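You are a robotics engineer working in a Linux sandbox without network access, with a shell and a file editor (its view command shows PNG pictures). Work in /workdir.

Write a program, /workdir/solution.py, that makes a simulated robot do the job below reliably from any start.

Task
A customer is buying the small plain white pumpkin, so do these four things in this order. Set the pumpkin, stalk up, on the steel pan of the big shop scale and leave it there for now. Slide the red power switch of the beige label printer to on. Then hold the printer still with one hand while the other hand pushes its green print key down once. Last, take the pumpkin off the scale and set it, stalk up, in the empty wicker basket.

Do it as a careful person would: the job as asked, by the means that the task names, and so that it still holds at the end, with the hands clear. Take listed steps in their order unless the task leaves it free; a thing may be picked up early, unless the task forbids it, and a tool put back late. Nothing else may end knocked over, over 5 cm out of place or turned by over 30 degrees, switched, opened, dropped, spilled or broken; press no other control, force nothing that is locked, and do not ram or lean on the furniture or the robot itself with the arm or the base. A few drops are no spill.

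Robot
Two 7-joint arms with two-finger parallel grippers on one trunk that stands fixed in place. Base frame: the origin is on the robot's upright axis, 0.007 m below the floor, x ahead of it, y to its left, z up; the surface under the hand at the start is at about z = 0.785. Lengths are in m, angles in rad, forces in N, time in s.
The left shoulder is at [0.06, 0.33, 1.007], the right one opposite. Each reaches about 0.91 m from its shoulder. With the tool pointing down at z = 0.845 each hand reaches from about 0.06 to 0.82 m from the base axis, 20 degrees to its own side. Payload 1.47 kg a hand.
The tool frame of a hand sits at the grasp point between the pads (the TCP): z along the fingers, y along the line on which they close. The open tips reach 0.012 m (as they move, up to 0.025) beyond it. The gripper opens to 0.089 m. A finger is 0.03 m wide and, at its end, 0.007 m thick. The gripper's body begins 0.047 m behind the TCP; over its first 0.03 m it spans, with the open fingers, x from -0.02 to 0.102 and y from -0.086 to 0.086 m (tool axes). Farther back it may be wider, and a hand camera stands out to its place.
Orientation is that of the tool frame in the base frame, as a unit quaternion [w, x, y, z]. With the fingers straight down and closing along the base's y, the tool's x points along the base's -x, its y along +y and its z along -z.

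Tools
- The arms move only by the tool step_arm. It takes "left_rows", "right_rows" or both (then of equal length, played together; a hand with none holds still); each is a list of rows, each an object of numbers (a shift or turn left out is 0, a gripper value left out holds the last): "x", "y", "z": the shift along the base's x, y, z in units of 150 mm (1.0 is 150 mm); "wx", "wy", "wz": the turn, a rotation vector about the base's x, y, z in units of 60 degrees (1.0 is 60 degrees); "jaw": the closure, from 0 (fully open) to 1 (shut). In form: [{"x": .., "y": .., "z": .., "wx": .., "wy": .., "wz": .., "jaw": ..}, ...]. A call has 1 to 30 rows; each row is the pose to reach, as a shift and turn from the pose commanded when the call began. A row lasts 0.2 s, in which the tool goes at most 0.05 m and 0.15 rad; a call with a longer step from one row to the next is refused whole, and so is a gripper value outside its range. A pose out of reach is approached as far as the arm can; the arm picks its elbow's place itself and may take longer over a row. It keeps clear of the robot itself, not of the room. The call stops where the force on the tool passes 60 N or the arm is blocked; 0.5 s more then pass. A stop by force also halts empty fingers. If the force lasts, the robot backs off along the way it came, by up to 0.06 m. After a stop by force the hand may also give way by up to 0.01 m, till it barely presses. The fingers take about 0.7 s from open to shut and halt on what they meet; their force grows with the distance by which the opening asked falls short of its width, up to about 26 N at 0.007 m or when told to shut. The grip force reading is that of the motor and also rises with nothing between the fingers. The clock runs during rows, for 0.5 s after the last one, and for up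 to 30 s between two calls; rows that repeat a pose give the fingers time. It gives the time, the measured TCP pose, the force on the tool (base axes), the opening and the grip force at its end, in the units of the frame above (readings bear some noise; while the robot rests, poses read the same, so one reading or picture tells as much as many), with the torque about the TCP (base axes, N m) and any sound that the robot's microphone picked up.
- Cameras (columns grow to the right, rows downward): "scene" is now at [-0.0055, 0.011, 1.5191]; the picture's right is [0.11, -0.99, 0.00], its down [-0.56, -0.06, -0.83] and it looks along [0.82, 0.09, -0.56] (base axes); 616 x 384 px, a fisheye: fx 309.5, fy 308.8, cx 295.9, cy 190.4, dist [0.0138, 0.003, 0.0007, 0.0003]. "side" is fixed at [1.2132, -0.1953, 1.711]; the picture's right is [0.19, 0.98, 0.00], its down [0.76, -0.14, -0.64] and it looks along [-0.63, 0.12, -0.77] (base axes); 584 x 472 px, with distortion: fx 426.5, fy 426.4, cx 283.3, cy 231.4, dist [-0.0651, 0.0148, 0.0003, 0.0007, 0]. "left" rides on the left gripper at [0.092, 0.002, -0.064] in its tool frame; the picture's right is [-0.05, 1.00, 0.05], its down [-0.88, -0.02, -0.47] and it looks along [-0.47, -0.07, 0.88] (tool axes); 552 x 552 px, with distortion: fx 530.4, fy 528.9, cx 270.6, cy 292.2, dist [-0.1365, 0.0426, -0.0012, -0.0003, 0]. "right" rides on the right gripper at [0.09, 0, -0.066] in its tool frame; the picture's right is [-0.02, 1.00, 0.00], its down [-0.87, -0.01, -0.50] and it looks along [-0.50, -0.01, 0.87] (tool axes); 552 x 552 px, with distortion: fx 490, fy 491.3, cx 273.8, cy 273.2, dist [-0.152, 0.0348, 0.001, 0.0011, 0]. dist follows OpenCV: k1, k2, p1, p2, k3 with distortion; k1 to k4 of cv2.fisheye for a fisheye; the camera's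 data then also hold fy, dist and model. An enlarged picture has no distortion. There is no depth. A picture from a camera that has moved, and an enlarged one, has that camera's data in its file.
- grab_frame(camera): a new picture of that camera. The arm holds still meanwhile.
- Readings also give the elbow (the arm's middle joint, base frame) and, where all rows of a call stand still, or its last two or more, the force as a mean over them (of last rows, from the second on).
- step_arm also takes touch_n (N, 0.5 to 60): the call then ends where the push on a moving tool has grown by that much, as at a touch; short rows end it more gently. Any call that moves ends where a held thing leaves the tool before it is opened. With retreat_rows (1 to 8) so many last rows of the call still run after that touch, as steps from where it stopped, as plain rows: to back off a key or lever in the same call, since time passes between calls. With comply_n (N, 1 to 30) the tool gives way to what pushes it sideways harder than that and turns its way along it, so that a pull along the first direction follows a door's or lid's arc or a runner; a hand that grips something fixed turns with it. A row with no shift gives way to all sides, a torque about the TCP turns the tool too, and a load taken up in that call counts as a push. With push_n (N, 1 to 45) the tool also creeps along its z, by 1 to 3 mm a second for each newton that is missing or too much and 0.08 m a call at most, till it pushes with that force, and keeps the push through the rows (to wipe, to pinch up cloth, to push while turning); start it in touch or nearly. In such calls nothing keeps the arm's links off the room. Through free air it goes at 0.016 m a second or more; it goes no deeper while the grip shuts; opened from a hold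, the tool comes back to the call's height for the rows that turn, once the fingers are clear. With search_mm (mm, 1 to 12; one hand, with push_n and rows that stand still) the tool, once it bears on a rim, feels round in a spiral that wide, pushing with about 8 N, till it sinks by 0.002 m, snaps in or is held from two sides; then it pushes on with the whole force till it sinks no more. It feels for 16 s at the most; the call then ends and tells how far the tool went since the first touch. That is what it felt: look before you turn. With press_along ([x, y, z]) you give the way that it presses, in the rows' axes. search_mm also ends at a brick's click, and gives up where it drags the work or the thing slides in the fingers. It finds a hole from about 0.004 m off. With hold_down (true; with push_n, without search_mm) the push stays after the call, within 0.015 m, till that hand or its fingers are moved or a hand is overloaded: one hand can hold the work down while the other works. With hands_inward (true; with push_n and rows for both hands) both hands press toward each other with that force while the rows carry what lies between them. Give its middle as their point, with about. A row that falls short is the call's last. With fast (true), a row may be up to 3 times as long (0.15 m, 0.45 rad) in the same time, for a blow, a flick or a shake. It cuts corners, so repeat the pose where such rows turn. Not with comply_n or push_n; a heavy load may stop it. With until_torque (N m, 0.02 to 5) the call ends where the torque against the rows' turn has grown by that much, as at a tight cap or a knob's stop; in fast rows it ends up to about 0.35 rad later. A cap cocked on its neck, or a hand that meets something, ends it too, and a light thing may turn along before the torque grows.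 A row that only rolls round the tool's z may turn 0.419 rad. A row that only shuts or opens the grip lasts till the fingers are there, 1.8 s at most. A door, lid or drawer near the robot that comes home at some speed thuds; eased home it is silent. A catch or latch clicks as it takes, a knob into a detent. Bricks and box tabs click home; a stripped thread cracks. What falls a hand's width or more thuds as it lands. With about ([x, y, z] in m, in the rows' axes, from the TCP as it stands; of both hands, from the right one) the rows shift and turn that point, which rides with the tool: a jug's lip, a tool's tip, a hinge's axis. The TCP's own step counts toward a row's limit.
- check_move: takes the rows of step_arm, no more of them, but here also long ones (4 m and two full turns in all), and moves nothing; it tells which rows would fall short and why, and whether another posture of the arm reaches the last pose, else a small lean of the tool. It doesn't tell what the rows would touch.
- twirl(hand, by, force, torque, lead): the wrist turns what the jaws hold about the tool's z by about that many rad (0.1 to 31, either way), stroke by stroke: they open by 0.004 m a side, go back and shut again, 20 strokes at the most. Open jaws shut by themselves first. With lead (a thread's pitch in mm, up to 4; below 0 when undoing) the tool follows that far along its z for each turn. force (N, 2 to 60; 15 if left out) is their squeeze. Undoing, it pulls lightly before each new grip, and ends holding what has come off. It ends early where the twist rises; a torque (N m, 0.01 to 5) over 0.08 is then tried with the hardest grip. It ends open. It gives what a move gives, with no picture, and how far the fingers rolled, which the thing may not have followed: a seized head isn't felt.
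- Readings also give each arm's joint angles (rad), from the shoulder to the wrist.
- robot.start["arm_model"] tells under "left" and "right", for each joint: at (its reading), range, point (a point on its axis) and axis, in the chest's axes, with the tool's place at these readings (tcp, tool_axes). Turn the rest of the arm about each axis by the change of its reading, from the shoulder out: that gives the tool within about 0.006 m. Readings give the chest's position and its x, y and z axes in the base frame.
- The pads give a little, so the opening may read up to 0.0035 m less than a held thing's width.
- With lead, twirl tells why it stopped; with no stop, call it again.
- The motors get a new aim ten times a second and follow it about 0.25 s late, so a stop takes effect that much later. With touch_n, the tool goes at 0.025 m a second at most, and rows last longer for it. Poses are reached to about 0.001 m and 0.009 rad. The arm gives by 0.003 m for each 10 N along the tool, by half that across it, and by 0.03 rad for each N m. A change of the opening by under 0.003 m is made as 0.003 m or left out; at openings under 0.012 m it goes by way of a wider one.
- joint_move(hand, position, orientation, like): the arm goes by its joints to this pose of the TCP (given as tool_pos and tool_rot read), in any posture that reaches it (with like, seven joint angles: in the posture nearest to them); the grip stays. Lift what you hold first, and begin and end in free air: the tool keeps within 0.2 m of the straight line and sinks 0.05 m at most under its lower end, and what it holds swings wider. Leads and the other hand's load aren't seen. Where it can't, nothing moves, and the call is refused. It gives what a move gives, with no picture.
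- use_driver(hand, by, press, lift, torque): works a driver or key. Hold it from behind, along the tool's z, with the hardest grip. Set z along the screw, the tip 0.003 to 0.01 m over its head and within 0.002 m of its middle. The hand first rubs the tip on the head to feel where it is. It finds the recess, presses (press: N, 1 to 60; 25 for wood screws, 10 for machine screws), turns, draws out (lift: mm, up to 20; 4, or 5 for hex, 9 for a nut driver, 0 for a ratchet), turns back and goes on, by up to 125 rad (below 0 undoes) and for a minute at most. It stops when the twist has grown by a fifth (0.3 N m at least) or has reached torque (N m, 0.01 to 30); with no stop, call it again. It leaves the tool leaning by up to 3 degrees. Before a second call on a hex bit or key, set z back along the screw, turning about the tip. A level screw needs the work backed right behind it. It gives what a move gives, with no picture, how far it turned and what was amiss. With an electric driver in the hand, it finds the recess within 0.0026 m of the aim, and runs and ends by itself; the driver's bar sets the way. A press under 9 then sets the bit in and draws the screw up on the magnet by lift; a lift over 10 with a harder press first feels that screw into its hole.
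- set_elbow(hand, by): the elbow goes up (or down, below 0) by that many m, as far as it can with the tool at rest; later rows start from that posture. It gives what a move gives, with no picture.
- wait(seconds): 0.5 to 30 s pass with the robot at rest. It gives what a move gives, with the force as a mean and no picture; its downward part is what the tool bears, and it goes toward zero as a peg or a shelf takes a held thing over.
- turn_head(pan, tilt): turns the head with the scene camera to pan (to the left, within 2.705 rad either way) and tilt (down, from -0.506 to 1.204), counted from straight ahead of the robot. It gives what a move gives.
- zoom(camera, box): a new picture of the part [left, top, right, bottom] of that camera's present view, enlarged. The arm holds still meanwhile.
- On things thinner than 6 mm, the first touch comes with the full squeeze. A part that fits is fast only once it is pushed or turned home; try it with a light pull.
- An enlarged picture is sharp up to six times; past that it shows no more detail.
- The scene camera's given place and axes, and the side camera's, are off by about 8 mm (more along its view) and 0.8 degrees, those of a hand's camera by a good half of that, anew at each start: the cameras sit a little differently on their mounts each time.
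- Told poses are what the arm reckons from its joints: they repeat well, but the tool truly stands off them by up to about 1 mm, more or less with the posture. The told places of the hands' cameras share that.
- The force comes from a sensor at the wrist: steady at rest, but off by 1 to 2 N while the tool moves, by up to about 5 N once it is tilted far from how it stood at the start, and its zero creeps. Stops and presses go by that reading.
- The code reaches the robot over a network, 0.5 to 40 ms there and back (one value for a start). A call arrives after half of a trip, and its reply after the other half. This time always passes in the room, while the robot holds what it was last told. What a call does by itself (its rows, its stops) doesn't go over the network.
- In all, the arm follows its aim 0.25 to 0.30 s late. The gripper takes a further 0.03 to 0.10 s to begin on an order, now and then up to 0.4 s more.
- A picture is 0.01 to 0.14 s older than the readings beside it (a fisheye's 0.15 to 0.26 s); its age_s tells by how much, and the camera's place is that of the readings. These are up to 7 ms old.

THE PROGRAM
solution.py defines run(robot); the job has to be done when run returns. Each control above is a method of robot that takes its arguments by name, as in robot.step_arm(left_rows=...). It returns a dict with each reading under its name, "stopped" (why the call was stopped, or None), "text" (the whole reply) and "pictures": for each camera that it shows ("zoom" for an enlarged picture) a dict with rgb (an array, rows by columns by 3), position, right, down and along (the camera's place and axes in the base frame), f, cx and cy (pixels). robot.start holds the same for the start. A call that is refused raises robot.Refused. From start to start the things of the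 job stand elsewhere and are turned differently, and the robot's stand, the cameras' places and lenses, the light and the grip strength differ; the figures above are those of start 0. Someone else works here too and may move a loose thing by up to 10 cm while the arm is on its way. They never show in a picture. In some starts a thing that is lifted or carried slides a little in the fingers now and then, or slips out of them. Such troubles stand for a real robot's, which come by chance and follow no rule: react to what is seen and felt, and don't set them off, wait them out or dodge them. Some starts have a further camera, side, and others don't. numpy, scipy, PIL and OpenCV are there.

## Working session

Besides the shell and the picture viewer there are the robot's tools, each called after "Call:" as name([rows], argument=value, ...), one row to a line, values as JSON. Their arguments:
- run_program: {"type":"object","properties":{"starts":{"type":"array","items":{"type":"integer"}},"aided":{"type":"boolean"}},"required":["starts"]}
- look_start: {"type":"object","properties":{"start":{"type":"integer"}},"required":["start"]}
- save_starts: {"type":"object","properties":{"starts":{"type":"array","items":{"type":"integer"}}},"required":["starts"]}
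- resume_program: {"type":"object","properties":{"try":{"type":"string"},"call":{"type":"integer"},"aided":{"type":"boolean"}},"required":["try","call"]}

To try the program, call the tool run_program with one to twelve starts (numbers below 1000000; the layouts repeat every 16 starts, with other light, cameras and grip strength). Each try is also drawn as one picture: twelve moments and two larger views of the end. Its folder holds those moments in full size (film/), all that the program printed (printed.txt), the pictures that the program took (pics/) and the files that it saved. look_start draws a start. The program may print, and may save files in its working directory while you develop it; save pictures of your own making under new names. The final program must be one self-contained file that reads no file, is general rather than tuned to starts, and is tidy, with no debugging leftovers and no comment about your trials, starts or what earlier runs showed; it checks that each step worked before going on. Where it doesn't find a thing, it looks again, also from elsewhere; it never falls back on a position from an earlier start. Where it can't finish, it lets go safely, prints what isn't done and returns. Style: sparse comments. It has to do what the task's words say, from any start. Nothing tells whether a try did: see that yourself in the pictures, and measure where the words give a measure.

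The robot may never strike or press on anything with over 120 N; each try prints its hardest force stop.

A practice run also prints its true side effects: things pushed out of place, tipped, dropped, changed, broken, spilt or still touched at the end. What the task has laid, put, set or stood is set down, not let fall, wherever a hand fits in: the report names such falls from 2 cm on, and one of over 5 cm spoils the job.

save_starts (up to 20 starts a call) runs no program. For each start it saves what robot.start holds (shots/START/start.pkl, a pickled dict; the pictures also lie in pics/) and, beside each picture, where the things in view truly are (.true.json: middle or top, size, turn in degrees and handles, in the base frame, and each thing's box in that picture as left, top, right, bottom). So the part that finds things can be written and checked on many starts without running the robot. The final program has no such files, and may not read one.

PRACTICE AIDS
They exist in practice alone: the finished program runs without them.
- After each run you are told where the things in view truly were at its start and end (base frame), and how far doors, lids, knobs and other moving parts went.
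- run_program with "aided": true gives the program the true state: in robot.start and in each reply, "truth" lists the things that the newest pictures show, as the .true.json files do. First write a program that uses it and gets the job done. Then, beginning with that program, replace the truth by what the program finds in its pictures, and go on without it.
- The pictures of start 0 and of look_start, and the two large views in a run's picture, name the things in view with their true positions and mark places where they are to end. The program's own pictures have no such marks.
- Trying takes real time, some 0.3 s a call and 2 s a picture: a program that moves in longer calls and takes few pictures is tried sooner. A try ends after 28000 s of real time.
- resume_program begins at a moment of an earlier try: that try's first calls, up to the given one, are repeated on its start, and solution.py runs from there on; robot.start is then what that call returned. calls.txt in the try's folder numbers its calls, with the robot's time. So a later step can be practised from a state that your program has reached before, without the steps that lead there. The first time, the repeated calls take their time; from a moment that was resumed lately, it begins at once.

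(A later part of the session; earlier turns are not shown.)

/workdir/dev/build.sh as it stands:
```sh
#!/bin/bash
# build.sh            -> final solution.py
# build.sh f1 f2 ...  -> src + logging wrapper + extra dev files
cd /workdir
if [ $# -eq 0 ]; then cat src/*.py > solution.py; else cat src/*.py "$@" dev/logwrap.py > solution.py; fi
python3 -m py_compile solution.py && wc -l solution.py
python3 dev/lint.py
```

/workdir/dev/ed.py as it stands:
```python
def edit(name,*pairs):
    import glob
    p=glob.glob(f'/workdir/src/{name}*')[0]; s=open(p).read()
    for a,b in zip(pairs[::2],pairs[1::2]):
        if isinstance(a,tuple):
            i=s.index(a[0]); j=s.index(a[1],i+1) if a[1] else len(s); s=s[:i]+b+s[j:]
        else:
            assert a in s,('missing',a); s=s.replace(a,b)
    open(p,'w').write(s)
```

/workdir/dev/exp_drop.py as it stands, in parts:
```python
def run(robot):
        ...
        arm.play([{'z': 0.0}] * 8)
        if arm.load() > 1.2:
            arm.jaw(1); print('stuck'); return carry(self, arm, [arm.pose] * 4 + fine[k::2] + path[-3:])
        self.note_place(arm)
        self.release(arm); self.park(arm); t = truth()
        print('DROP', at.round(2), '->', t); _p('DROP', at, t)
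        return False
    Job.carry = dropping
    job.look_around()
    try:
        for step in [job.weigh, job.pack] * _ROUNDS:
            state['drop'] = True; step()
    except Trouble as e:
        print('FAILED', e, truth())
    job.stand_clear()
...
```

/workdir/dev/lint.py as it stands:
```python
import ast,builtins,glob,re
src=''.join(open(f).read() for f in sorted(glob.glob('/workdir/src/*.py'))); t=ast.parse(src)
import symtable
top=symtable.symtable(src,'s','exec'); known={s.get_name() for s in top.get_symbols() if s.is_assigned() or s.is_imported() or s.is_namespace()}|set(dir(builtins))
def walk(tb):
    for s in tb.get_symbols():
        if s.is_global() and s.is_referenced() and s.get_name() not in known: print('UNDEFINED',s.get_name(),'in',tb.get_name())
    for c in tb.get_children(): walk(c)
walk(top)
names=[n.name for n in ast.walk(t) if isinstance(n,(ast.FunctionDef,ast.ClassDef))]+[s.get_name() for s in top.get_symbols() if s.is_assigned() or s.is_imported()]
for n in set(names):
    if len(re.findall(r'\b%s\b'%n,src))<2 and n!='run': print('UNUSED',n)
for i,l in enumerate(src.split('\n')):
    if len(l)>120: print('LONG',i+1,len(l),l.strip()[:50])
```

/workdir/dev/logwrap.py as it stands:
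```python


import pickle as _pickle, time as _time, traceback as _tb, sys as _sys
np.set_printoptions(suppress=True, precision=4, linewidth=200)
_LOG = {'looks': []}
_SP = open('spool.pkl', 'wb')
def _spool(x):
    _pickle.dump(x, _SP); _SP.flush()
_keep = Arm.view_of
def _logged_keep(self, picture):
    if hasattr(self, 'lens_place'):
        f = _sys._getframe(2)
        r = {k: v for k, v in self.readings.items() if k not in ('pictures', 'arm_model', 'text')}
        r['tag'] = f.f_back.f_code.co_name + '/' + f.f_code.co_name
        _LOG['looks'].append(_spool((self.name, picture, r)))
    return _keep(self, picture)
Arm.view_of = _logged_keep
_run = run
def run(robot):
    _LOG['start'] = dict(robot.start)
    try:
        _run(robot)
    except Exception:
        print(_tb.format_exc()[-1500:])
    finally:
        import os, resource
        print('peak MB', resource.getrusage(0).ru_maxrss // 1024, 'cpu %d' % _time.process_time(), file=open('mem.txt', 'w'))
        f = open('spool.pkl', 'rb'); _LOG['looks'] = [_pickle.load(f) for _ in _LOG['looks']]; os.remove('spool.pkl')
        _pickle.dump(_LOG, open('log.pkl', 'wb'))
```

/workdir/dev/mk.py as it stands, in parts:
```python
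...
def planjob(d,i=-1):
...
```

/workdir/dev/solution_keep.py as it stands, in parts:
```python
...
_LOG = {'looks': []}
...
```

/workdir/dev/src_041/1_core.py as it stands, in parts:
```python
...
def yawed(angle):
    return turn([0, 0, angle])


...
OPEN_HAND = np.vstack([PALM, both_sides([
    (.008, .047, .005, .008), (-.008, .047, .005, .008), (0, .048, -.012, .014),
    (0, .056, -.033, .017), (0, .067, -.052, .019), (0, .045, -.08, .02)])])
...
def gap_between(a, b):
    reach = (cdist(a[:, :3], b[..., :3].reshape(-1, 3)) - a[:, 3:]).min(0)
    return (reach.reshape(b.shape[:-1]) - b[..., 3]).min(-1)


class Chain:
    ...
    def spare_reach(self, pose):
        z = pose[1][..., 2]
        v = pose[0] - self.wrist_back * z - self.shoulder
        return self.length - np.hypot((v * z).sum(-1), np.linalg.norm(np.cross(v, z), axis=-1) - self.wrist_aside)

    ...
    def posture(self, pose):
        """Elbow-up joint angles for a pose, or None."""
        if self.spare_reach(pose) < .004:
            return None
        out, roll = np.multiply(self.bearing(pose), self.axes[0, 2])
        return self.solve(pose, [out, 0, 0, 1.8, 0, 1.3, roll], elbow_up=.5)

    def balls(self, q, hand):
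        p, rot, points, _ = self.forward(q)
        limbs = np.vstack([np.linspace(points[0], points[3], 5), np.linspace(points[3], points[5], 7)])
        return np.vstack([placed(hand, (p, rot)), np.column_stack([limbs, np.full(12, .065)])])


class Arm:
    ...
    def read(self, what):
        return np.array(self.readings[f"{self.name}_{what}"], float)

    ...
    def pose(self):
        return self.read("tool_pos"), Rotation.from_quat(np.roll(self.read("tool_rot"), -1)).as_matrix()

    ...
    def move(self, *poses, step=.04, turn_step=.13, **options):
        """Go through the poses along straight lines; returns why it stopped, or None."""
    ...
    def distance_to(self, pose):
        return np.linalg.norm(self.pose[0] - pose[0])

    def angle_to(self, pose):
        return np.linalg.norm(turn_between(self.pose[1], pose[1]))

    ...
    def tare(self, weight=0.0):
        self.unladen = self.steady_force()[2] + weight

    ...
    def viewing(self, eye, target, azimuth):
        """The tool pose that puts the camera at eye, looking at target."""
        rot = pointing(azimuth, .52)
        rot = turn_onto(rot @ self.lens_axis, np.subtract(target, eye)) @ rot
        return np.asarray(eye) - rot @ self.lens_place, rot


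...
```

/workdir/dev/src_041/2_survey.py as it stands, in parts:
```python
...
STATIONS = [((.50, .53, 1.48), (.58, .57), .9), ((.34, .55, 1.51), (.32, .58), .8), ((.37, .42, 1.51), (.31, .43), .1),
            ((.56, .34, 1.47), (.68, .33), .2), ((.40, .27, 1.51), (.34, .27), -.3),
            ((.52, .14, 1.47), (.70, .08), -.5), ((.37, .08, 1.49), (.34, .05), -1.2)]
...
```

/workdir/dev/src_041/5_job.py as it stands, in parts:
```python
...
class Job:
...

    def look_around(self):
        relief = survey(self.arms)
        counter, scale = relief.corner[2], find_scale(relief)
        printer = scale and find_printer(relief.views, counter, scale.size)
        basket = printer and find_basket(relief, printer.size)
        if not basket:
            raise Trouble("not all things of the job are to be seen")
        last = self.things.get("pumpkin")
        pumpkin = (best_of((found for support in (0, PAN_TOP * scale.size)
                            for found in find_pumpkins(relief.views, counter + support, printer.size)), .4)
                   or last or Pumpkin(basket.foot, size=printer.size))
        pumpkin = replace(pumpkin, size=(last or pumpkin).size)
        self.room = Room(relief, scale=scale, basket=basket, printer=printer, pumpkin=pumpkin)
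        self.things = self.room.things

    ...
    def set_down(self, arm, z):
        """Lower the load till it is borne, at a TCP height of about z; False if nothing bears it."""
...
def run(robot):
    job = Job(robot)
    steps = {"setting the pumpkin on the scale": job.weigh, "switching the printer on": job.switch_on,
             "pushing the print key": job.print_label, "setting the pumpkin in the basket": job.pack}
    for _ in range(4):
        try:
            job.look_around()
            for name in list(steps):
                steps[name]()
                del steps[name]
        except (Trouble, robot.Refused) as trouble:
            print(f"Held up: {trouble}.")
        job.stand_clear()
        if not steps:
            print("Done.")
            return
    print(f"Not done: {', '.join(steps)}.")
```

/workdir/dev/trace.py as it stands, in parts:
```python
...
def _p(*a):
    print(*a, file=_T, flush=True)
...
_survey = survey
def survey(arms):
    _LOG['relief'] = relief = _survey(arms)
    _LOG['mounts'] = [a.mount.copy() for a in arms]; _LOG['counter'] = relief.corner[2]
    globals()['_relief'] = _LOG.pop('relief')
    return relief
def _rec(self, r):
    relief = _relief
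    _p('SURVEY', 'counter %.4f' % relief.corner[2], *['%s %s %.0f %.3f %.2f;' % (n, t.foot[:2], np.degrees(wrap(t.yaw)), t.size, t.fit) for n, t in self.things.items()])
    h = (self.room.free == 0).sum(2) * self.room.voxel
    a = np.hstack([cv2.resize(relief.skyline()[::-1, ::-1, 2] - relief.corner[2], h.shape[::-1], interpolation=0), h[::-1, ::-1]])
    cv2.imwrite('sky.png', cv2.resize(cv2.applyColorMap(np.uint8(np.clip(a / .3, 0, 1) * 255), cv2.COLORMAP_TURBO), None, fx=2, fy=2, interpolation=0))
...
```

```bash
cd /workdir/dev && python3 - <<'E'
from ed import edit
edit('1','''        self.clicks, self.unladen = 0, 0.0
''','''        self.clicks, self.losses, self.unladen = 0, 0, 0.0
''','''        return self.readings["stopped"]

    def rows''','''        self.losses += "left the tool" in (self.readings["stopped"] or "")
        return self.readings["stopped"]

    def rows''')
edit('5','''        least, weight = arm.read("width") - .02, arm.unladen - arm.read("mean force")[2]

        def holding():
            return arm.read("width") > least

        def landed(pose):
            arm.tare(weight)
            return not holding() or self.set_down(arm, pose[0][2])

        stopped = (arm.move(path[1], step=.007) or arm.move(path[2], step=.02)
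                   or arm.move(*path[3:-2], step=.02, turn_step=.12) or arm.distance_to(path[-3]) > .02
                   or arm.move(path[-2], step=.005, touch_n=5))
        barred = (stopped and holding()) or not landed(path[-1])
        if barred:
            passed = np.argmin([arm.distance_to(pose) + .1 * arm.angle_to(pose) for pose in path])
            arm.move(*path[max(passed - 1, 1):0:-1], step=.02, turn_step=.12)
            landed(path[0])
''','''        width, losses, unladen = arm.read("width"), arm.losses, arm.unladen
        weight = unladen - arm.read("mean force")[2]

        def holding():
            return arm.read("width") > width - .02 and arm.losses == losses

        barred = (arm.move(path[1], step=.007) or arm.move(path[2], step=.02)
                  or arm.move(*path[3:-2], step=.02, turn_step=.12) or arm.distance_to(path[-3]) > .02
                  or arm.move(path[-2], step=.005, touch_n=5))
        if holding() and not barred:
            arm.tare(weight)
            barred = not self.set_down(arm, path[-1][0][2])
        if holding() and barred:
            passed = np.argmin([arm.distance_to(pose) + .1 * arm.angle_to(pose) for pose in path])
            arm.move(*path[max(passed - 1, 1):0:-1], step=.02, turn_step=.12)
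            arm.unladen = unladen
            self.set_down(arm, path[0][0][2])
''')
E
cd .. && dev/build.sh dev/trace.py; python3 -c "
import random; random.seed(42); 
print([random.randrange(62500)*16+l for l in (12,13,14,15,12,13,14,15,9,7,5)])"
```

```text
1660 solution.py
[670492, 116749, 26238, 777583, 288396, 256797, 234062, 146319, 772249, 107479, 709573]
```

Call:
run_program(starts=[939960,670492,116749,26238,777583,288396,256797,234062,146319,772249,107479,709573])

```text
start 939960: the program ran to its end; ended at 472 s after 276 calls; force stops 0; side effects: none; picture: runs/042_start939960/film.png
truly, at the start (base frame, m): white pumpkin middle [0.325, -0.16, 0.755], turned -4.0 degrees; shop scale pan top [0.825, -0.07, 0.825], turned -84.0 degrees; power switch of the label printer middle [0.363, -0.007, 0.805], slid to 0.0 (shut 0.0, open 0.015); label printer middle [0.319, 0.035, 0.761], turned 91.0 degrees; print key middle [0.361, 0.065, 0.804], slid to -0.0 (shut 0.0, open 0.004); basket top [0.329, 0.312, 0.733], turned 96.0 degrees; lid of the label printer middle [0.269, 0.034, 0.801], turned to -0.0 degrees (shut 0.0, open 105.0); wicker basket middle [0.329, 0.312, 0.782], turned 96.0 degrees; rubber stamp middle [0.521, 0.267, 0.762], turned -26.0 degrees; order card middle [0.552, 0.026, 0.725], turned -95.0 degrees; onion squash middle [0.517, -0.369, 0.787], turned -41.0 degrees; shop scale tare button middle [0.676, -0.143, 0.786], slid to -0.0 (shut 0.0, open 0.002); ink pad middle [0.542, 0.162, 0.732], turned -86.0 degrees
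truly, at the end (base frame, m): white pumpkin middle [0.329, 0.31, 0.763], turned -33.0 degrees; shop scale pan top [0.825, -0.07, 0.825], turned -84.0 degrees; power switch of the label printer middle [0.363, 0.013, 0.805], slid to 0.0152 (shut 0.0, open 0.015); label printer middle [0.319, 0.039, 0.761], turned 93.0 degrees; print key middle [0.36, 0.069, 0.804], slid to -0.0 (shut 0.0, open 0.004); basket top [0.329, 0.312, 0.733], turned 96.0 degrees; lid middle [0.581, 0.715, 0.826], turned -82.0 degrees
truly, parts that move: power switch of the label printer slides from 0 (shut) to 15 (open) mm: 0 at the start, 0 to 15.2 on the way, 15.2 at the end; print key slides from 0 (shut) to 4 (open) mm: -0 at the start, -0 to 3.8 on the way, -0 at the end; lid of the label printer turns from 0 (shut) to 105 (open) degrees: -0 at the start, -0 to -0 on the way, -0 at the end; shop scale tare button slides from 0 (shut) to 2 (open) mm: -0 at the start, -0 to -0 on the way, -0 at the end; lid of the ink pad turns from 0 (shut) to 180 (open) degrees: 180 at the start, 180 to 180 on the way, 180 at the end
Done.

start 670492: the program ran to its end; ended at 432 s after 264 calls; force stops 0; side effects: none; picture: runs/042_start670492/film.png
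truly, at the start (base frame, m): white pumpkin middle [0.497, -0.185, 0.74], turned -99.0 degrees; shop scale pan top [0.833, -0.112, 0.809], turned -84.0 degrees; power switch of the label printer middle [0.298, 0.005, 0.79], slid to 0.0 (shut 0.0, open 0.015); label printer middle [0.355, -0.01, 0.746], turned -60.0 degrees; print key middle [0.333, -0.056, 0.789], slid to -0.0 (shut 0.0, open 0.004); basket top [0.349, 0.305, 0.718], turned -84.0 degrees; lid of the label printer middle [0.398, 0.014, 0.785], turned to -0.0 degrees (shut 0.0, open 105.0); wicker basket middle [0.349, 0.305, 0.767], turned -84.0 degrees; order card middle [0.563, -0.018, 0.711], turned -95.0 degrees; rubber stamp middle [0.528, 0.212, 0.747], turned -19.0 degrees; shop scale tare button middle [0.686, -0.184, 0.771], slid to -0.0 (shut 0.0, open 0.002)
truly, at the end (base frame, m): white pumpkin middle [0.349, 0.304, 0.747], turned -39.0 degrees; shop scale pan top [0.833, -0.112, 0.809], turned -84.0 degrees; power switch of the label printer middle [0.305, -0.008, 0.79], slid to 0.015 (shut 0.0, open 0.015); label printer middle [0.355, -0.011, 0.746], turned -60.0 degrees; print key middle [0.333, -0.056, 0.789], slid to -0.0 (shut 0.0, open 0.004); basket top [0.349, 0.305, 0.718], turned -84.0 degrees; lid middle [0.585, 0.648, 0.81], turned -139.0 degrees
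truly, parts that move: power switch of the label printer slides from 0 (shut) to 15 (open) mm: 0 at the start, 0 to 15 on the way, 15 at the end; print key slides from 0 (shut) to 4 (open) mm: -0 at the start, -0 to 3.8 on the way, -0 at the end; lid of the label printer turns from 0 (shut) to 105 (open) degrees: -0 at the start, -0 to -0 on the way, -0 at the end; shop scale tare button slides from 0 (shut) to 2 (open) mm: -0 at the start, -0 to -0 on the way, -0 at the end; lid of the ink pad turns from 0 (shut) to 180 (open) degrees: 180 at the start, 180 to 180 on the way, 180 at the end
Done.

start 116749: the program ran to its end; ended at 442 s after 263 calls; force stops 0; side effects: none; picture: runs/042_start116749/film.png
truly, at the start (base frame, m): white pumpkin middle [0.35, -0.344, 0.744], turned 169.0 degrees; shop scale pan top [0.81, -0.154, 0.813], turned -86.0 degrees; power switch of the label printer middle [0.369, -0.124, 0.794], slid to -0.0 (shut 0.0, open 0.015); label printer middle [0.317, -0.094, 0.75], turned 105.0 degrees; print key middle [0.35, -0.056, 0.793], slid to -0.0 (shut 0.0, open 0.004); basket top [0.347, 0.282, 0.722], turned -86.0 degrees; rubber stamp middle [0.511, 0.203, 0.751], turned -54.0 degrees; ink pad middle [0.584, 0.115, 0.722], turned -57.0 degrees; wicker basket middle [0.347, 0.282, 0.771], turned -86.0 degrees; order card middle [0.545, -0.048, 0.715], turned -97.0 degrees; lid of the label printer middle [0.27, -0.107, 0.79], turned to -0.0 degrees (shut 0.0, open 105.0); sponge middle [0.596, 0.251, 0.73]; lid of the ink pad middle [0.641, 0.152, 0.717], turned to 180.0 degrees (shut 0.0, open 180.0); lid middle [0.508, -0.528, 0.814], turned -136.0 degrees; enamel mug middle [0.592, 0.351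, 0.752], turned -16.0 degrees; full label roll middle [0.766, 0.106, 0.743], turned -53.0 degrees
truly, at the end (base frame, m): white pumpkin middle [0.344, 0.28, 0.752], turned 171.0 degrees; shop scale pan top [0.81, -0.154, 0.813], turned -86.0 degrees; power switch of the label printer middle [0.365, -0.108, 0.794], slid to 0.015 (shut 0.0, open 0.015); label printer middle [0.317, -0.093, 0.75], turned 106.0 degrees; print key middle [0.35, -0.055, 0.793], slid to -0.0 (shut 0.0, open 0.004); basket top [0.347, 0.282, 0.722], turned -86.0 degrees; lid middle [0.508, -0.528, 0.814], turned -136.0 degrees; seed tub middle [0.508, -0.528, 0.765], turned -136.0 degrees
truly, parts that move: power switch of the label printer slides from 0 (shut) to 15 (open) mm: -0 at the start, -0 to 15 on the way, 15 at the end; print key slides from 0 (shut) to 4 (open) mm: -0 at the start, -0 to 3.7 on the way, -0 at the end; lid of the label printer turns from 0 (shut) to 105 (open) degrees: -0 at the start, -0 to -0 on the way, -0 at the end; lid of the ink pad turns from 0 (shut) to 180 (open) degrees: 180 at the start, 180 to 180 on the way, 180 at the end; shop scale tare button slides from 0 (shut) to 2 (open) mm: -0 at the start, -0 to -0 on the way, -0 at the end
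Done.

start 26238: the program ran to its end; ended at 465 s after 270 calls; force stops 0; side effects: none; picture: runs/042_start26238/film.png
truly, at the start (base frame, m): white pumpkin middle [0.507, -0.325, 0.822], turned 84.0 degrees; shop scale pan top [0.797, -0.26, 0.898], turned -95.0 degrees; power switch of the label printer middle [0.339, -0.156, 0.876], slid to 0.0 (shut 0.0, open 0.017); label printer middle [0.275, -0.143, 0.828], turned 123.0 degrees; print key middle [0.296, -0.092, 0.875], slid to -0.0 (shut 0.0, open 0.004); basket top [0.359, 0.291, 0.797], turned -95.0 degrees; lid of the label printer middle [0.229, -0.173, 0.872], turned to -0.0 degrees (shut 0.0, open 105.0); flask cup middle [0.514, -0.513, 1.029], turned 91.0 degrees; onion squash middle [0.316, -0.504, 0.857], turned -107.0 degrees; ink pad middle [0.54, 0.038, 0.796], turned -59.0 degrees; rubber stamp middle [0.53, 0.172, 0.83], turned -52.0 degrees; vacuum flask middle [0.514, -0.513, 0.92], turned 91.0 degrees
truly, at the end (base frame, m): white pumpkin middle [0.382, 0.285, 0.83], turned -140.0 degrees; shop scale pan top [0.797, -0.26, 0.898], turned -95.0 degrees; power switch of the label printer middle [0.329, -0.139, 0.876], slid to 0.0166 (shut 0.0, open 0.017); label printer middle [0.274, -0.14, 0.828], turned 125.0 degrees; print key middle [0.295, -0.089, 0.875], slid to -0.0 (shut 0.0, open 0.004); basket top [0.359, 0.291, 0.797], turned -95.0 degrees; flask cup middle [0.514, -0.513, 1.029], turned 91.0 degrees; vacuum flask middle [0.514, -0.513, 0.92], turned 91.0 degrees; onion squash middle [0.316, -0.504, 0.857], turned -107.0 degrees
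truly, parts that move: power switch of the label printer slides from 0 (shut) to 17 (open) mm: 0 at the start, 0 to 16.6 on the way, 16.6 at the end; print key slides from 0 (shut) to 4 (open) mm: -0 at the start, -0 to 4.1 on the way, -0 at the end; lid of the label printer turns from 0 (shut) to 105 (open) degrees: -0 at the start, -0 to -0 on the way, -0 at the end; shop scale tare button slides from 0 (shut) to 2 (open) mm: -0 at the start, -0 to -0 on the way, -0 at the end; lid of the ink pad turns from 0 (shut) to 180 (open) degrees: 180 at the start, 180 to 180 on the way, 180 at the end
Done.

start 777583: the program ran to its end; ended at 470 s after 288 calls; force stops 0; side effects: none; picture: runs/042_start777583/film.png
truly, at the start (base frame, m): white pumpkin middle [0.349, -0.254, 0.824], turned 23.0 degrees; shop scale pan top [0.819, -0.215, 0.9], turned -92.0 degrees; power switch of the label printer middle [0.439, 0.026, 0.878], slid to 0.0 (shut 0.0, open 0.017); label printer middle [0.401, -0.027, 0.83], turned -171.0 degrees; print key middle [0.363, 0.014, 0.877], slid to -0.0 (shut 0.0, open 0.004); basket top [0.355, 0.313, 0.799], turned -92.0 degrees; lid of the label printer middle [0.409, -0.08, 0.874], turned to -0.0 degrees (shut 0.0, open 105.0); wicker basket middle [0.355, 0.313, 0.853], turned -92.0 degrees; rubber stamp middle [0.528, 0.209, 0.832], turned -60.0 degrees; flask cup middle [0.556, -0.56, 1.031], turned -104.0 degrees
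truly, at the end (base frame, m): white pumpkin middle [0.331, 0.312, 0.832], turned -111.0 degrees; shop scale pan top [0.819, -0.215, 0.9], turned -92.0 degrees; power switch of the label printer middle [0.421, 0.024, 0.878], slid to 0.0166 (shut 0.0, open 0.017); label printer middle [0.4, -0.026, 0.83], turned -170.0 degrees; print key middle [0.361, 0.014, 0.877], slid to -0.0 (shut 0.0, open 0.004); basket top [0.355, 0.313, 0.799], turned -92.0 degrees; flask cup middle [0.556, -0.56, 1.031], turned -104.0 degrees; vacuum flask middle [0.556, -0.56, 0.922], turned -104.0 degrees; lid middle [0.59, 0.653, 0.901], turned -94.0 degrees
truly, parts that move: power switch of the label printer slides from 0 (shut) to 17 (open) mm: 0 at the start, 0 to 16.6 on the way, 16.6 at the end; print key slides from 0 (shut) to 4 (open) mm: -0 at the start, -0 to 4.1 on the way, -0 at the end; lid of the label printer turns from 0 (shut) to 105 (open) degrees: -0 at the start, -0 to -0 on the way, -0 at the end; shop scale tare button slides from 0 (shut) to 2 (open) mm: -0 at the start, -0 to -0 on the way, -0 at the end; lid of the ink pad turns from 0 (shut) to 180 (open) degrees: 180 at the start, 180 to 180 on the way, 180 at the end
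Done.

start 288396: the program ran to its end; ended at 489 s after 297 calls; force stops 0; side effects: none; picture: runs/042_start288396/film.png
truly, at the start (base frame, m): white pumpkin middle [0.497, -0.185, 0.74], turned -99.0 degrees; shop scale pan top [0.833, -0.112, 0.809], turned -84.0 degrees; power switch of the label printer middle [0.298, 0.005, 0.79], slid to 0.0 (shut 0.0, open 0.015); label printer middle [0.355, -0.01, 0.746], turned -60.0 degrees; print key middle [0.333, -0.056, 0.789], slid to -0.0 (shut 0.0, open 0.004); basket top [0.349, 0.305, 0.718], turned -84.0 degrees; lid of the label printer middle [0.398, 0.014, 0.785], turned to -0.0 degrees (shut 0.0, open 105.0); rubber stamp middle [0.528, 0.212, 0.747], turned -19.0 degrees; wicker basket middle [0.349, 0.305, 0.767], turned -84.0 degrees; ink pad middle [0.588, 0.114, 0.717], turned -116.0 degrees; order card middle [0.563, -0.018, 0.711], turned -95.0 degrees; lid of the ink pad middle [0.65, 0.084, 0.712], turned to 180.0 degrees (shut 0.0, open 180.0); shop scale tare button middle [0.686, -0.184, 0.771], slid to -0.0 (shut 0.0, open 0.002); sponge middle [0.637, 0.319, 0.726]; onion squash middle [0.547, -0.434, 0.766], turned -11.0 degrees; full label roll middle [0.725, 0.152, 0.739], turned -87.0 degrees
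truly, at the end (base frame, m): white pumpkin middle [0.349, 0.308, 0.747], turned -10.0 degrees; shop scale pan top [0.833, -0.112, 0.809], turned -84.0 degrees; power switch of the label printer middle [0.306, -0.013, 0.79], slid to 0.015 (shut 0.0, open 0.015); label printer middle [0.356, -0.014, 0.746], turned -58.0 degrees; print key middle [0.335, -0.06, 0.789], slid to -0.0 (shut 0.0, open 0.004); basket top [0.349, 0.305, 0.718], turned -84.0 degrees; lid middle [0.585, 0.648, 0.81], turned -139.0 degrees
truly, parts that move: power switch of the label printer slides from 0 (shut) to 15 (open) mm: 0 at the start, 0 to 15 on the way, 15 at the end; print key slides from 0 (shut) to 4 (open) mm: -0 at the start, -0 to 3.8 on the way, -0 at the end; lid of the label printer turns from 0 (shut) to 105 (open) degrees: -0 at the start, -0 to -0 on the way, -0 at the end; lid of the ink pad turns from 0 (shut) to 180 (open) degrees: 180 at the start, 180 to 180 on the way, 180 at the end; shop scale tare button slides from 0 (shut) to 2 (open) mm: -0 at the start, -0 to -0 on the way, -0 at the end
Done.

start 256797: the program ran to its end; ended at 426 s after 259 calls; force stops 0; side effects: none; picture: runs/042_start256797/film.png
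truly, at the start (base frame, m): white pumpkin middle [0.35, -0.344, 0.744], turned 169.0 degrees; shop scale pan top [0.81, -0.154, 0.813], turned -86.0 degrees; power switch of the label printer middle [0.369, -0.124, 0.794], slid to -0.0 (shut 0.0, open 0.015); label printer middle [0.317, -0.094, 0.75], turned 105.0 degrees; print key middle [0.35, -0.056, 0.793], slid to -0.0 (shut 0.0, open 0.004); basket top [0.347, 0.282, 0.722], turned -86.0 degrees; lid of the label printer middle [0.27, -0.107, 0.79], turned to -0.0 degrees (shut 0.0, open 105.0); rubber stamp middle [0.511, 0.203, 0.751], turned -54.0 degrees; wicker basket middle [0.347, 0.282, 0.771], turned -86.0 degrees; order card middle [0.545, -0.048, 0.715], turned -97.0 degrees; lid middle [0.508, -0.528, 0.814], turned -136.0 degrees; shop scale tare button middle [0.661, -0.219, 0.775], slid to -0.0 (shut 0.0, open 0.002); ink pad middle [0.584, 0.115, 0.722], turned -57.0 degrees; seed tub middle [0.508, -0.528, 0.765], turned -136.0 degrees; lid of the ink pad middle [0.641, 0.152, 0.717], turned to 180.0 degrees (shut 0.0, open 180.0); sponge middle [0.596, 0.251, 0.73]
truly, at the end (base frame, m): white pumpkin middle [0.342, 0.281, 0.752], turned 170.0 degrees; shop scale pan top [0.81, -0.154, 0.813], turned -86.0 degrees; power switch of the label printer middle [0.365, -0.105, 0.794], slid to 0.015 (shut 0.0, open 0.015); label printer middle [0.318, -0.091, 0.75], turned 106.0 degrees; print key middle [0.35, -0.052, 0.793], slid to -0.0 (shut 0.0, open 0.004); lid middle [0.508, -0.528, 0.814], turned -136.0 degrees
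truly, parts that move: power switch of the label printer slides from 0 (shut) to 15 (open) mm: -0 at the start, -0 to 15 on the way, 15 at the end; print key slides from 0 (shut) to 4 (open) mm: -0 at the start, -0 to 3.7 on the way, -0 at the end; lid of the label printer turns from 0 (shut) to 105 (open) degrees: -0 at the start, -0 to -0 on the way, -0 at the end; shop scale tare button slides from 0 (shut) to 2 (open) mm: -0 at the start, -0 to -0 on the way, -0 at the end; lid of the ink pad turns from 0 (shut) to 180 (open) degrees: 180 at the start, 180 to 180 on the way, 180 at the end
Done.

start 234062: the program ran to its end; ended at 561 s after 325 calls; force stops 0; side effects: none; picture: runs/042_start234062/film.png
truly, at the start (base frame, m): white pumpkin middle [0.507, -0.325, 0.822], turned 84.0 degrees; shop scale pan top [0.797, -0.26, 0.898], turned -95.0 degrees; power switch of the label printer middle [0.339, -0.156, 0.876], slid to 0.0 (shut 0.0, open 0.017); label printer middle [0.275, -0.143, 0.828], turned 123.0 degrees; print key middle [0.296, -0.092, 0.875], slid to -0.0 (shut 0.0, open 0.004); basket top [0.359, 0.291, 0.797], turned -95.0 degrees; lid of the label printer middle [0.229, -0.173, 0.872], turned to -0.0 degrees (shut 0.0, open 105.0); flask cup middle [0.514, -0.513, 1.029], turned 91.0 degrees; rubber stamp middle [0.53, 0.172, 0.83], turned -52.0 degrees; ink pad middle [0.54, 0.038, 0.796], turned -59.0 degrees; wicker basket middle [0.359, 0.291, 0.851], turned -95.0 degrees
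truly, at the end (base frame, m): white pumpkin middle [0.382, 0.286, 0.83], turned -140.0 degrees; shop scale pan top [0.797, -0.26, 0.898], turned -95.0 degrees; power switch of the label printer middle [0.327, -0.137, 0.876], slid to 0.0166 (shut 0.0, open 0.017); label printer middle [0.272, -0.139, 0.828], turned 125.0 degrees; print key middle [0.292, -0.087, 0.875], slid to -0.0 (shut 0.0, open 0.004); basket top [0.359, 0.291, 0.797], turned -95.0 degrees; flask cup middle [0.514, -0.513, 1.029], turned 91.0 degrees; vacuum flask middle [0.514, -0.513, 0.92], turned 91.0 degrees; onion squash middle [0.316, -0.504, 0.857], turned -107.0 degrees
truly, parts that move: power switch of the label printer slides from 0 (shut) to 17 (open) mm: 0 at the start, 0 to 16.6 on the way, 16.6 at the end; print key slides from 0 (shut) to 4 (open) mm: -0 at the start, -0 to 4.1 on the way, -0 at the end; lid of the label printer turns from 0 (shut) to 105 (open) degrees: -0 at the start, -0 to -0 on the way, -0 at the end; shop scale tare button slides from 0 (shut) to 2 (open) mm: -0 at the start, -0 to -0 on the way, -0 at the end; lid of the ink pad turns from 0 (shut) to 180 (open) degrees: 180 at the start, 180 to 180 on the way, 180 at the end
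Done.

start 146319: the program ran to its end; ended at 433 s after 260 calls; force stops 0; side effects: none; picture: runs/042_start146319/film.png
truly, at the start (base frame, m): white pumpkin middle [0.348, -0.253, 0.824], turned 23.0 degrees; shop scale pan top [0.819, -0.215, 0.9], turned -92.0 degrees; power switch of the label printer middle [0.439, 0.026, 0.878], slid to 0.0 (shut 0.0, open 0.017); label printer middle [0.401, -0.027, 0.83], turned -171.0 degrees; print key middle [0.363, 0.014, 0.877], slid to -0.0 (shut 0.0, open 0.004); basket top [0.355, 0.313, 0.799], turned -92.0 degrees; lid of the label printer middle [0.409, -0.08, 0.874], turned to -0.0 degrees (shut 0.0, open 105.0); wicker basket middle [0.355, 0.313, 0.853], turned -92.0 degrees; order card middle [0.539, -0.071, 0.792], turned -103.0 degrees; rubber stamp middle [0.528, 0.209, 0.832], turned -60.0 degrees; shop scale tare button middle [0.648, -0.271, 0.858], slid to -0.0 (shut 0.0, open 0.002)
truly, at the end (base frame, m): white pumpkin middle [0.381, 0.339, 0.832], turned -125.0 degrees; shop scale pan top [0.819, -0.215, 0.9], turned -92.0 degrees; power switch of the label printer middle [0.421, 0.024, 0.878], slid to 0.0166 (shut 0.0, open 0.017); label printer middle [0.399, -0.026, 0.83], turned -170.0 degrees; print key middle [0.361, 0.014, 0.877], slid to -0.0 (shut 0.0, open 0.004); basket top [0.355, 0.313, 0.799], turned -92.0 degrees; flask cup middle [0.556, -0.56, 1.031], turned -104.0 degrees; vacuum flask middle [0.556, -0.56, 0.922], turned -104.0 degrees; lid middle [0.59, 0.653, 0.901], turned -94.0 degrees
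truly, parts that move: power switch of the label printer slides from 0 (shut) to 17 (open) mm: 0 at the start, 0 to 16.6 on the way, 16.6 at the end; print key slides from 0 (shut) to 4 (open) mm: -0 at the start, -0 to 4.1 on the way, -0 at the end; lid of the label printer turns from 0 (shut) to 105 (open) degrees: -0 at the start, -0 to -0 on the way, -0 at the end; shop scale tare button slides from 0 (shut) to 2 (open) mm: -0 at the start, -0 to -0 on the way, -0 at the end; lid of the ink pad turns from 0 (shut) to 180 (open) degrees: 180 at the start, 180 to 180 on the way, 180 at the end
Done.

start 772249: the program ran to its end; ended at 458 s after 271 calls; force stops 0; side effects: none; picture: runs/042_start772249/film.png
truly, at the start (base frame, m): white pumpkin middle [0.408, -0.143, 0.84], turned -166.0 degrees; shop scale pan top [0.834, -0.017, 0.918], turned -93.0 degrees; power switch of the label printer middle [0.269, 0.068, 0.896], slid to 0.0 (shut 0.0, open 0.017); label printer middle [0.284, 0.133, 0.846], turned 32.0 degrees; print key middle [0.336, 0.11, 0.895], slid to -0.0 (shut 0.0, open 0.004); basket top [0.37, 0.529, 0.815], turned -93.0 degrees; lid of the label printer middle [0.255, 0.18, 0.891], turned to -0.0 degrees (shut 0.0, open 105.0); shop scale tare button middle [0.658, -0.071, 0.875], slid to -0.0 (shut 0.0, open 0.002); wicker basket middle [0.37, 0.529, 0.87], turned -93.0 degrees
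truly, at the end (base frame, m): white pumpkin middle [0.336, 0.501, 0.848], turned 102.0 degrees; shop scale pan top [0.834, -0.017, 0.918], turned -93.0 degrees; power switch of the label printer middle [0.283, 0.077, 0.896], slid to 0.0169 (shut 0.0, open 0.017); label printer middle [0.284, 0.133, 0.846], turned 32.0 degrees; print key middle [0.336, 0.11, 0.895], slid to -0.0 (shut 0.0, open 0.004); basket top [0.37, 0.529, 0.815], turned -93.0 degrees; wicker basket middle [0.37, 0.529, 0.87], turned -93.0 degrees
truly, parts that move: power switch of the label printer slides from 0 (shut) to 17 (open) mm: 0 at the start, 0 to 16.9 on the way, 16.9 at the end; print key slides from 0 (shut) to 4 (open) mm: -0 at the start, -0 to 4.2 on the way, -0 at the end; lid of the label printer turns from 0 (shut) to 105 (open) degrees: -0 at the start, -0 to -0 on the way, -0 at the end; shop scale tare button slides from 0 (shut) to 2 (open) mm: -0 at the start, -0 to -0 on the way, -0 at the end; lid of the ink pad turns from 0 (shut) to 180 (open) degrees: 180 at the start, 180 to 180 on the way, 180 at the end
Done.

start 107479: the program ran to its end; ended at 432 s after 260 calls; force stops 0; side effects: none; picture: runs/042_start107479/film.png
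truly, at the start (base frame, m): white pumpkin middle [0.395, -0.332, 0.812], turned -131.0 degrees; shop scale pan top [0.827, 0.018, 0.887], turned -90.0 degrees; power switch of the label printer middle [0.298, -0.034, 0.866], slid to 0.0 (shut 0.0, open 0.016); label printer middle [0.322, -0.094, 0.818], turned -113.0 degrees; print key middle [0.268, -0.104, 0.865], slid to -0.0 (shut 0.0, open 0.004); basket top [0.332, 0.392, 0.788], turned -87.0 degrees; lid of the label printer middle [0.371, -0.115, 0.861], turned to -0.0 degrees (shut 0.0, open 105.0); flask cup middle [0.515, -0.466, 1.017], turned 174.0 degrees; vacuum flask middle [0.515, -0.466, 0.909], turned 174.0 degrees; lid middle [0.287, -0.528, 0.888], turned -80.0 degrees
truly, at the end (base frame, m): white pumpkin middle [0.309, 0.389, 0.82], turned -28.0 degrees; shop scale pan top [0.827, 0.018, 0.887], turned -90.0 degrees; power switch of the label printer middle [0.29, -0.05, 0.866], slid to 0.0164 (shut 0.0, open 0.016); label printer middle [0.32, -0.095, 0.818], turned -113.0 degrees; print key middle [0.267, -0.106, 0.865], slid to -0.0 (shut 0.0, open 0.004); basket top [0.332, 0.392, 0.788], turned -87.0 degrees; flask cup middle [0.515, -0.466, 1.017], turned 174.0 degrees; lid middle [0.287, -0.528, 0.888], turned -80.0 degrees; seed tub middle [0.287, -0.528, 0.834], turned -80.0 degrees; vacuum flask middle [0.515, -0.466, 0.909], turned 174.0 degrees
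truly, parts that move: power switch of the label printer slides from 0 (shut) to 16 (open) mm: 0 at the start, 0 to 16.4 on the way, 16.4 at the end; print key slides from 0 (shut) to 4 (open) mm: -0 at the start, -0 to 4.1 on the way, -0 at the end; lid of the label printer turns from 0 (shut) to 105 (open) degrees: -0 at the start, -0 to -0 on the way, -0 at the end; shop scale tare button slides from 0 (shut) to 2 (open) mm: -0 at the start, -0 to -0 on the way, -0 at the end; lid of the ink pad turns from 0 (shut) to 180 (open) degrees: 180 at the start, 180 to 180 on the way, 180 at the end
Done.

start 709573: the program ran to its end; ended at 422 s after 261 calls; force stops 0; side effects: none; picture: runs/042_start709573/film.png
truly, at the start (base frame, m): white pumpkin middle [0.57, -0.173, 0.748], turned 150.0 degrees; shop scale pan top [0.845, -0.082, 0.817], turned -85.0 degrees; power switch of the label printer middle [0.403, -0.035, 0.798], slid to -0.0 (shut 0.0, open 0.015); label printer middle [0.351, -0.062, 0.754], turned 163.0 degrees; print key middle [0.336, -0.014, 0.797], slid to -0.0 (shut 0.0, open 0.004); basket top [0.338, 0.381, 0.727], turned -90.0 degrees; lid of the label printer middle [0.336, -0.109, 0.794], turned to -0.0 degrees (shut 0.0, open 105.0); onion squash middle [0.592, -0.383, 0.78], turned 71.0 degrees; ink pad middle [0.536, 0.152, 0.726], turned -85.0 degrees; rubber stamp middle [0.528, 0.29, 0.756], turned -61.0 degrees; wicker basket middle [0.338, 0.381, 0.775], turned -90.0 degrees; shop scale tare button middle [0.697, -0.152, 0.779], slid to -0.0 (shut 0.0, open 0.002); lid of the ink pad middle [0.603, 0.159, 0.721], turned to 180.0 degrees (shut 0.0, open 180.0); order card middle [0.577,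 0.015, 0.719], turned -96.0 degrees
truly, at the end (base frame, m): white pumpkin middle [0.331, 0.379, 0.756], turned 137.0 degrees; shop scale pan top [0.845, -0.082, 0.817], turned -85.0 degrees; power switch of the label printer middle [0.387, -0.03, 0.798], slid to 0.015 (shut 0.0, open 0.015); label printer middle [0.349, -0.062, 0.754], turned 163.0 degrees; print key middle [0.334, -0.014, 0.797], slid to -0.0 (shut 0.0, open 0.004); basket top [0.338, 0.38, 0.727], turned -90.0 degrees; lid middle [0.577, 0.689, 0.819], turned -78.0 degrees
truly, parts that move: power switch of the label printer slides from 0 (shut) to 15 (open) mm: -0 at the start, -0 to 15 on the way, 15 at the end; print key slides from 0 (shut) to 4 (open) mm: -0 at the start, -0 to 3.7 on the way, -0 at the end; lid of the label printer turns from 0 (shut) to 105 (open) degrees: -0 at the start, -0 to -0 on the way, -0 at the end; shop scale tare button slides from 0 (shut) to 2 (open) mm: -0 at the start, -0 to -0 on the way, -0 at the end; lid of the ink pad turns from 0 (shut) to 180 (open) degrees: 180 at the start, 180 to 180 on the way, 180 at the end
Done.
```

```bash
cd /workdir && rm -rf dev/src_042 && cp -r src dev/src_042; for d in runs/042_*; do echo $d slips $(grep -c "left the t" $d/trace.txt) pickfail $(grep -c "PICK False" $d/trace.txt) pickok $(grep -c "PICK True" $d/trace.txt) clicks $(grep -c "heard: click" $d/trace.txt) $(cat $d/mem.txt); done; grep -n "PLAN\|PICK\|SEE p\|STOP\|click" runs/042_start234062/trace.txt | cut -c1-190
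```

```text
runs/042_start107479 slips 0 pickfail 0 pickok 2 clicks 1 peak MB 297 cpu 36
runs/042_start116749 slips 0 pickfail 0 pickok 2 clicks 1 peak MB 301 cpu 39
runs/042_start146319 slips 0 pickfail 0 pickok 2 clicks 1 peak MB 296 cpu 36
runs/042_start234062 slips 1 pickfail 0 pickok 3 clicks 1 peak MB 295 cpu 47
runs/042_start256797 slips 0 pickfail 0 pickok 2 clicks 1 peak MB 297 cpu 40
runs/042_start26238 slips 0 pickfail 0 pickok 2 clicks 1 peak MB 298 cpu 35
runs/042_start288396 slips 1 pickfail 0 pickok 3 clicks 1 peak MB 295 cpu 45
runs/042_start670492 slips 0 pickfail 0 pickok 2 clicks 1 peak MB 301 cpu 38
runs/042_start709573 slips 0 pickfail 0 pickok 2 clicks 1 peak MB 301 cpu 37
runs/042_start772249 slips 0 pickfail 0 pickok 2 clicks 1 peak MB 296 cpu 33
runs/042_start777583 slips 0 pickfail 0 pickok 2 clicks 1 peak MB 296 cpu 36
runs/042_start939960 slips 0 pickfail 0 pickok 2 clicks 1 peak MB 297 cpu 41
22:SEE pumpkin [ 0.5102 -0.3253  0.7889] t0 yaw 84 size 1.042 fit 1.00
30:PLAN right lean 26 tilt 31 grasp [ 0.5152 -0.3252  0.8256] side 1 to [ 0.7963 -0.2541  0.9334] endtilt 31 top 0.982
40:PICK True lean 26 tilt 31 side 1 size 1.042 w/s 0.0829 off(tool) [  4.1   5.9 -13.2] grip 22.4
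42: 144.5 r carry<bring_pumpkin 3  p [ 0.5146 -0.3251  0.9202] F [-0.3  0.4  0.2] w 0.0 oF [-0.  0.  0.] j3 1.4  STOP stopped in row 3 (right hand): the held thing left the tool; the command
53:SEE pumpkin [ 0.5347 -0.303   0.7889] t0 yaw 47 size 1.041 fit 0.99
56:SEE pumpkin [ 0.5348 -0.3032  0.7889] t0 yaw 47 size 1.042 fit 0.98
59:PLAN right lean SLIDE tilt 17 grasp [ 0.5333 -0.3032  0.8276] side 1 to [ 0.4825 -0.168   0.8276] endtilt 17 top 0.832
82:SEE pumpkin [ 0.4837 -0.1689  0.7889] t0 yaw 48 size 1.040 fit 0.99
85:PLAN right lean 26 tilt 27 grasp [ 0.4862 -0.1709  0.8241] side 1 to [ 0.7927 -0.2556  0.9319] endtilt 27 top 0.977
95:PICK True lean 26 tilt 27 side 1 size 1.040 w/s 0.0831 off(tool) [  2.6   6.8 -14.1] grip 22.3
120:SEE pumpkin [ 0.7901 -0.2565  0.8968] t0 yaw -159 size 1.040 fit 0.97
123:SEE printer [ 0.2743 -0.1427  0.7889] yaw 123.6 size 1.036 fit 1.84 switch 0.03125000000000057
171:SEE printer [ 0.2717 -0.1387  0.7889] yaw 125.2 size 1.035 fit 1.85 switch 1.0000000000000013
174:SEE printer [ 0.2717 -0.1387  0.7889] yaw 125.2 size 1.036 fit 1.85 switch 1.0000000000000013
197: 428.3 l advance<push_home 1  p [ 0.2956 -0.0841  0.9026] F [1.4 0.9 1.9] w 0.0 oF [-0. -1. 13.] j3 1.4 heard: click 
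223:SEE pumpkin [ 0.7901 -0.2566  0.8968] t0 yaw -159 size 1.040 fit 1.00
226:PLAN right lean 26 tilt 27 grasp [ 0.7888 -0.2537  0.9321] side 1 to [0.3813 0.2929 0.8333] endtilt 27 top 0.994
236:PICK True lean 26 tilt 27 side 1 size 1.040 w/s 0.0834 off(tool) [  2.6   6.9 -12.4] grip 22.6
262:SEE pumpkin [0.3815 0.2905 0.7973] t0 yaw -140 size 1.040 fit 0.94
```

```bash
cd /workdir/dev && python3 - <<'E'
from ed import edit
edit('2','''def survey(arms):
    """Look over the whole counter with both hands' cameras."""
    rounds = [[arm.viewing(np.multiply(eye, (1, arm.side, 1)), (x, y * arm.side, .78), azimuth * arm.side)
''','''def survey(arms, repeat):
    """Look over the whole counter with both hands' cameras, from other places at each repeat."""
    shift = repeat * np.array([.01, .015 * (-1) ** repeat, -.025])
    rounds = [[arm.viewing((eye + shift) * (1, arm.side, 1), (x, y * arm.side, .78), azimuth * arm.side)
''')
edit('5','''    def look_around(self):
        relief = survey(self.arms)
''','''    def look_around(self, repeat):
        relief = survey(self.arms, repeat)
''','''    for _ in range(4):
        try:
            job.look_around()
''','''    for repeat in range(4):
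        try:
            job.look_around(repeat)
''','''        except (Trouble, robot.Refused) as trouble:''','''        except (Trouble, robot.Refused, ValueError, cv2.error) as trouble:''')
import re
t=open('trace.py').read().replace("def survey(arms):\n    _LOG['relief'] = relief = _survey(arms)","def survey(arms, repeat):\n    _LOG['relief'] = relief = _survey(arms, repeat)").replace("def _rec(self, r):","def _rec(self, r, *a):")
open('trace.py','w').write(t)
t=open('exp_drop.py').read().replace("job.look_around()","job.look_around(0)"); open('exp_drop.py','w').write(t)
open('exp_shift.py','w').write('''

_rng, _seen = [], set()
def _off(self, what, name, least=.02):
    if what in _seen: return
    _seen.add(what)
    if not _rng: _rng.append(np.random.default_rng(int(1e5 * self.room.counter)))
    by = yawed(_rng[0].uniform(0, 6.28))[:, 0] * _rng[0].uniform(least, .1)
    self.things[name] = replace(self.things[name], foot=self.things[name].foot + by)
    _p('SHIFT', what, by); return by
_plan1, _search1, _pack1, _look1 = Job.plan, Job.search, Job.pack, Job.look_around
def _plan2(self, *a):
    _off(self, 'pumpkin', 'pumpkin'); return _plan1(self, *a)
def _search2(self, name, find):
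    found, view = _search1(self, name, find)
    if _s._getframe(1).f_code.co_name == 'print_label': _off(self, 'key', name)
    return self.things[name], view
_setting1 = Job.switch_setting
def _setting2(self):
    r = _setting1(self); _off(self, 'switch', 'printer'); return r
def _pack2(self):
    _off(self, 'basket', 'basket', .08); return _pack1(self)
def _look2(self, repeat):
    return _look1(self, repeat and 1 + int(1e4 * self.room.counter) % 3)
Job.plan, Job.search, Job.pack, Job.switch_setting, Job.look_around = _plan2, _search2, _pack2, _setting2, _look2
''')
E
cd .. && dev/build.sh dev/trace.py dev/exp_shift.py && cd dev && cat > t_st.py <<'E'
from mk import *
J=planjob('../runs/042_start26238',0)
for repeat in range(4):
    shift = repeat * np.array([.01, .015 * (-1) ** repeat, -.025])
    R=[[arm.viewing((eye + shift) * (1, arm.side, 1), (x, y * arm.side, .78), az * arm.side) for eye,(x,y),az in STATIONS] for arm in J.arms]
    for k,arm in enumerate(J.arms):
        o=J.arms[1-k]; ob=o.chain.balls(o.chain.posture(R[1-k][k]),OPEN_HAND)
        print(repeat,arm.name,[(round(float(arm.chain.spare_reach(p)),2), arm.chain.posture(p) is not None and round(float(gap_between(arm.chain.balls(arm.chain.posture(p),OPEN_HAND),ob)),2)) for p in R[k]])
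E
python3 t_st.py
```

```text
1686 solution.py
0 right [(0.06, 0.53), (0.05, 0.49), (0.04, 0.5), (0.08, 0.53), (0.03, 0.51), (0.11, 0.43), (0.05, 0.37)]
0 left [(0.07, 0.49), (0.07, 0.45), (0.05, 0.46), (0.1, 0.5), (0.05, 0.5), (0.12, 0.49), (0.06, 0.42)]
1 right [(0.08, 0.52), (0.08, 0.49), (0.06, 0.5), (0.1, 0.53), (0.05, 0.49), (0.12, 0.41), (0.06, 0.35)]
1 left [(0.09, 0.49), (0.09, 0.44), (0.08, 0.46), (0.11, 0.5), (0.07, 0.5), (0.13, 0.48), (0.08, 0.4)]
2 right [(0.08, 0.53), (0.08, 0.48), (0.07, 0.49), (0.11, 0.53), (0.07, 0.52), (0.15, 0.48), (0.09, 0.43)]
2 left [(0.09, 0.48), (0.1, 0.43), (0.09, 0.43), (0.12, 0.48), (0.09, 0.47), (0.16, 0.48), (0.11, 0.45)]
3 right [(0.12, 0.53), (0.13, 0.51), (0.1, 0.52), (0.13, 0.49), (0.08, 0.44), (0.14, 0.36), (0.08, 0.29)]
3 left [(0.13, 0.51), (0.14, 0.47), (0.11, 0.49), (0.14, 0.52), (0.1, 0.49), (0.15, 0.45), (0.1, 0.36)]
```

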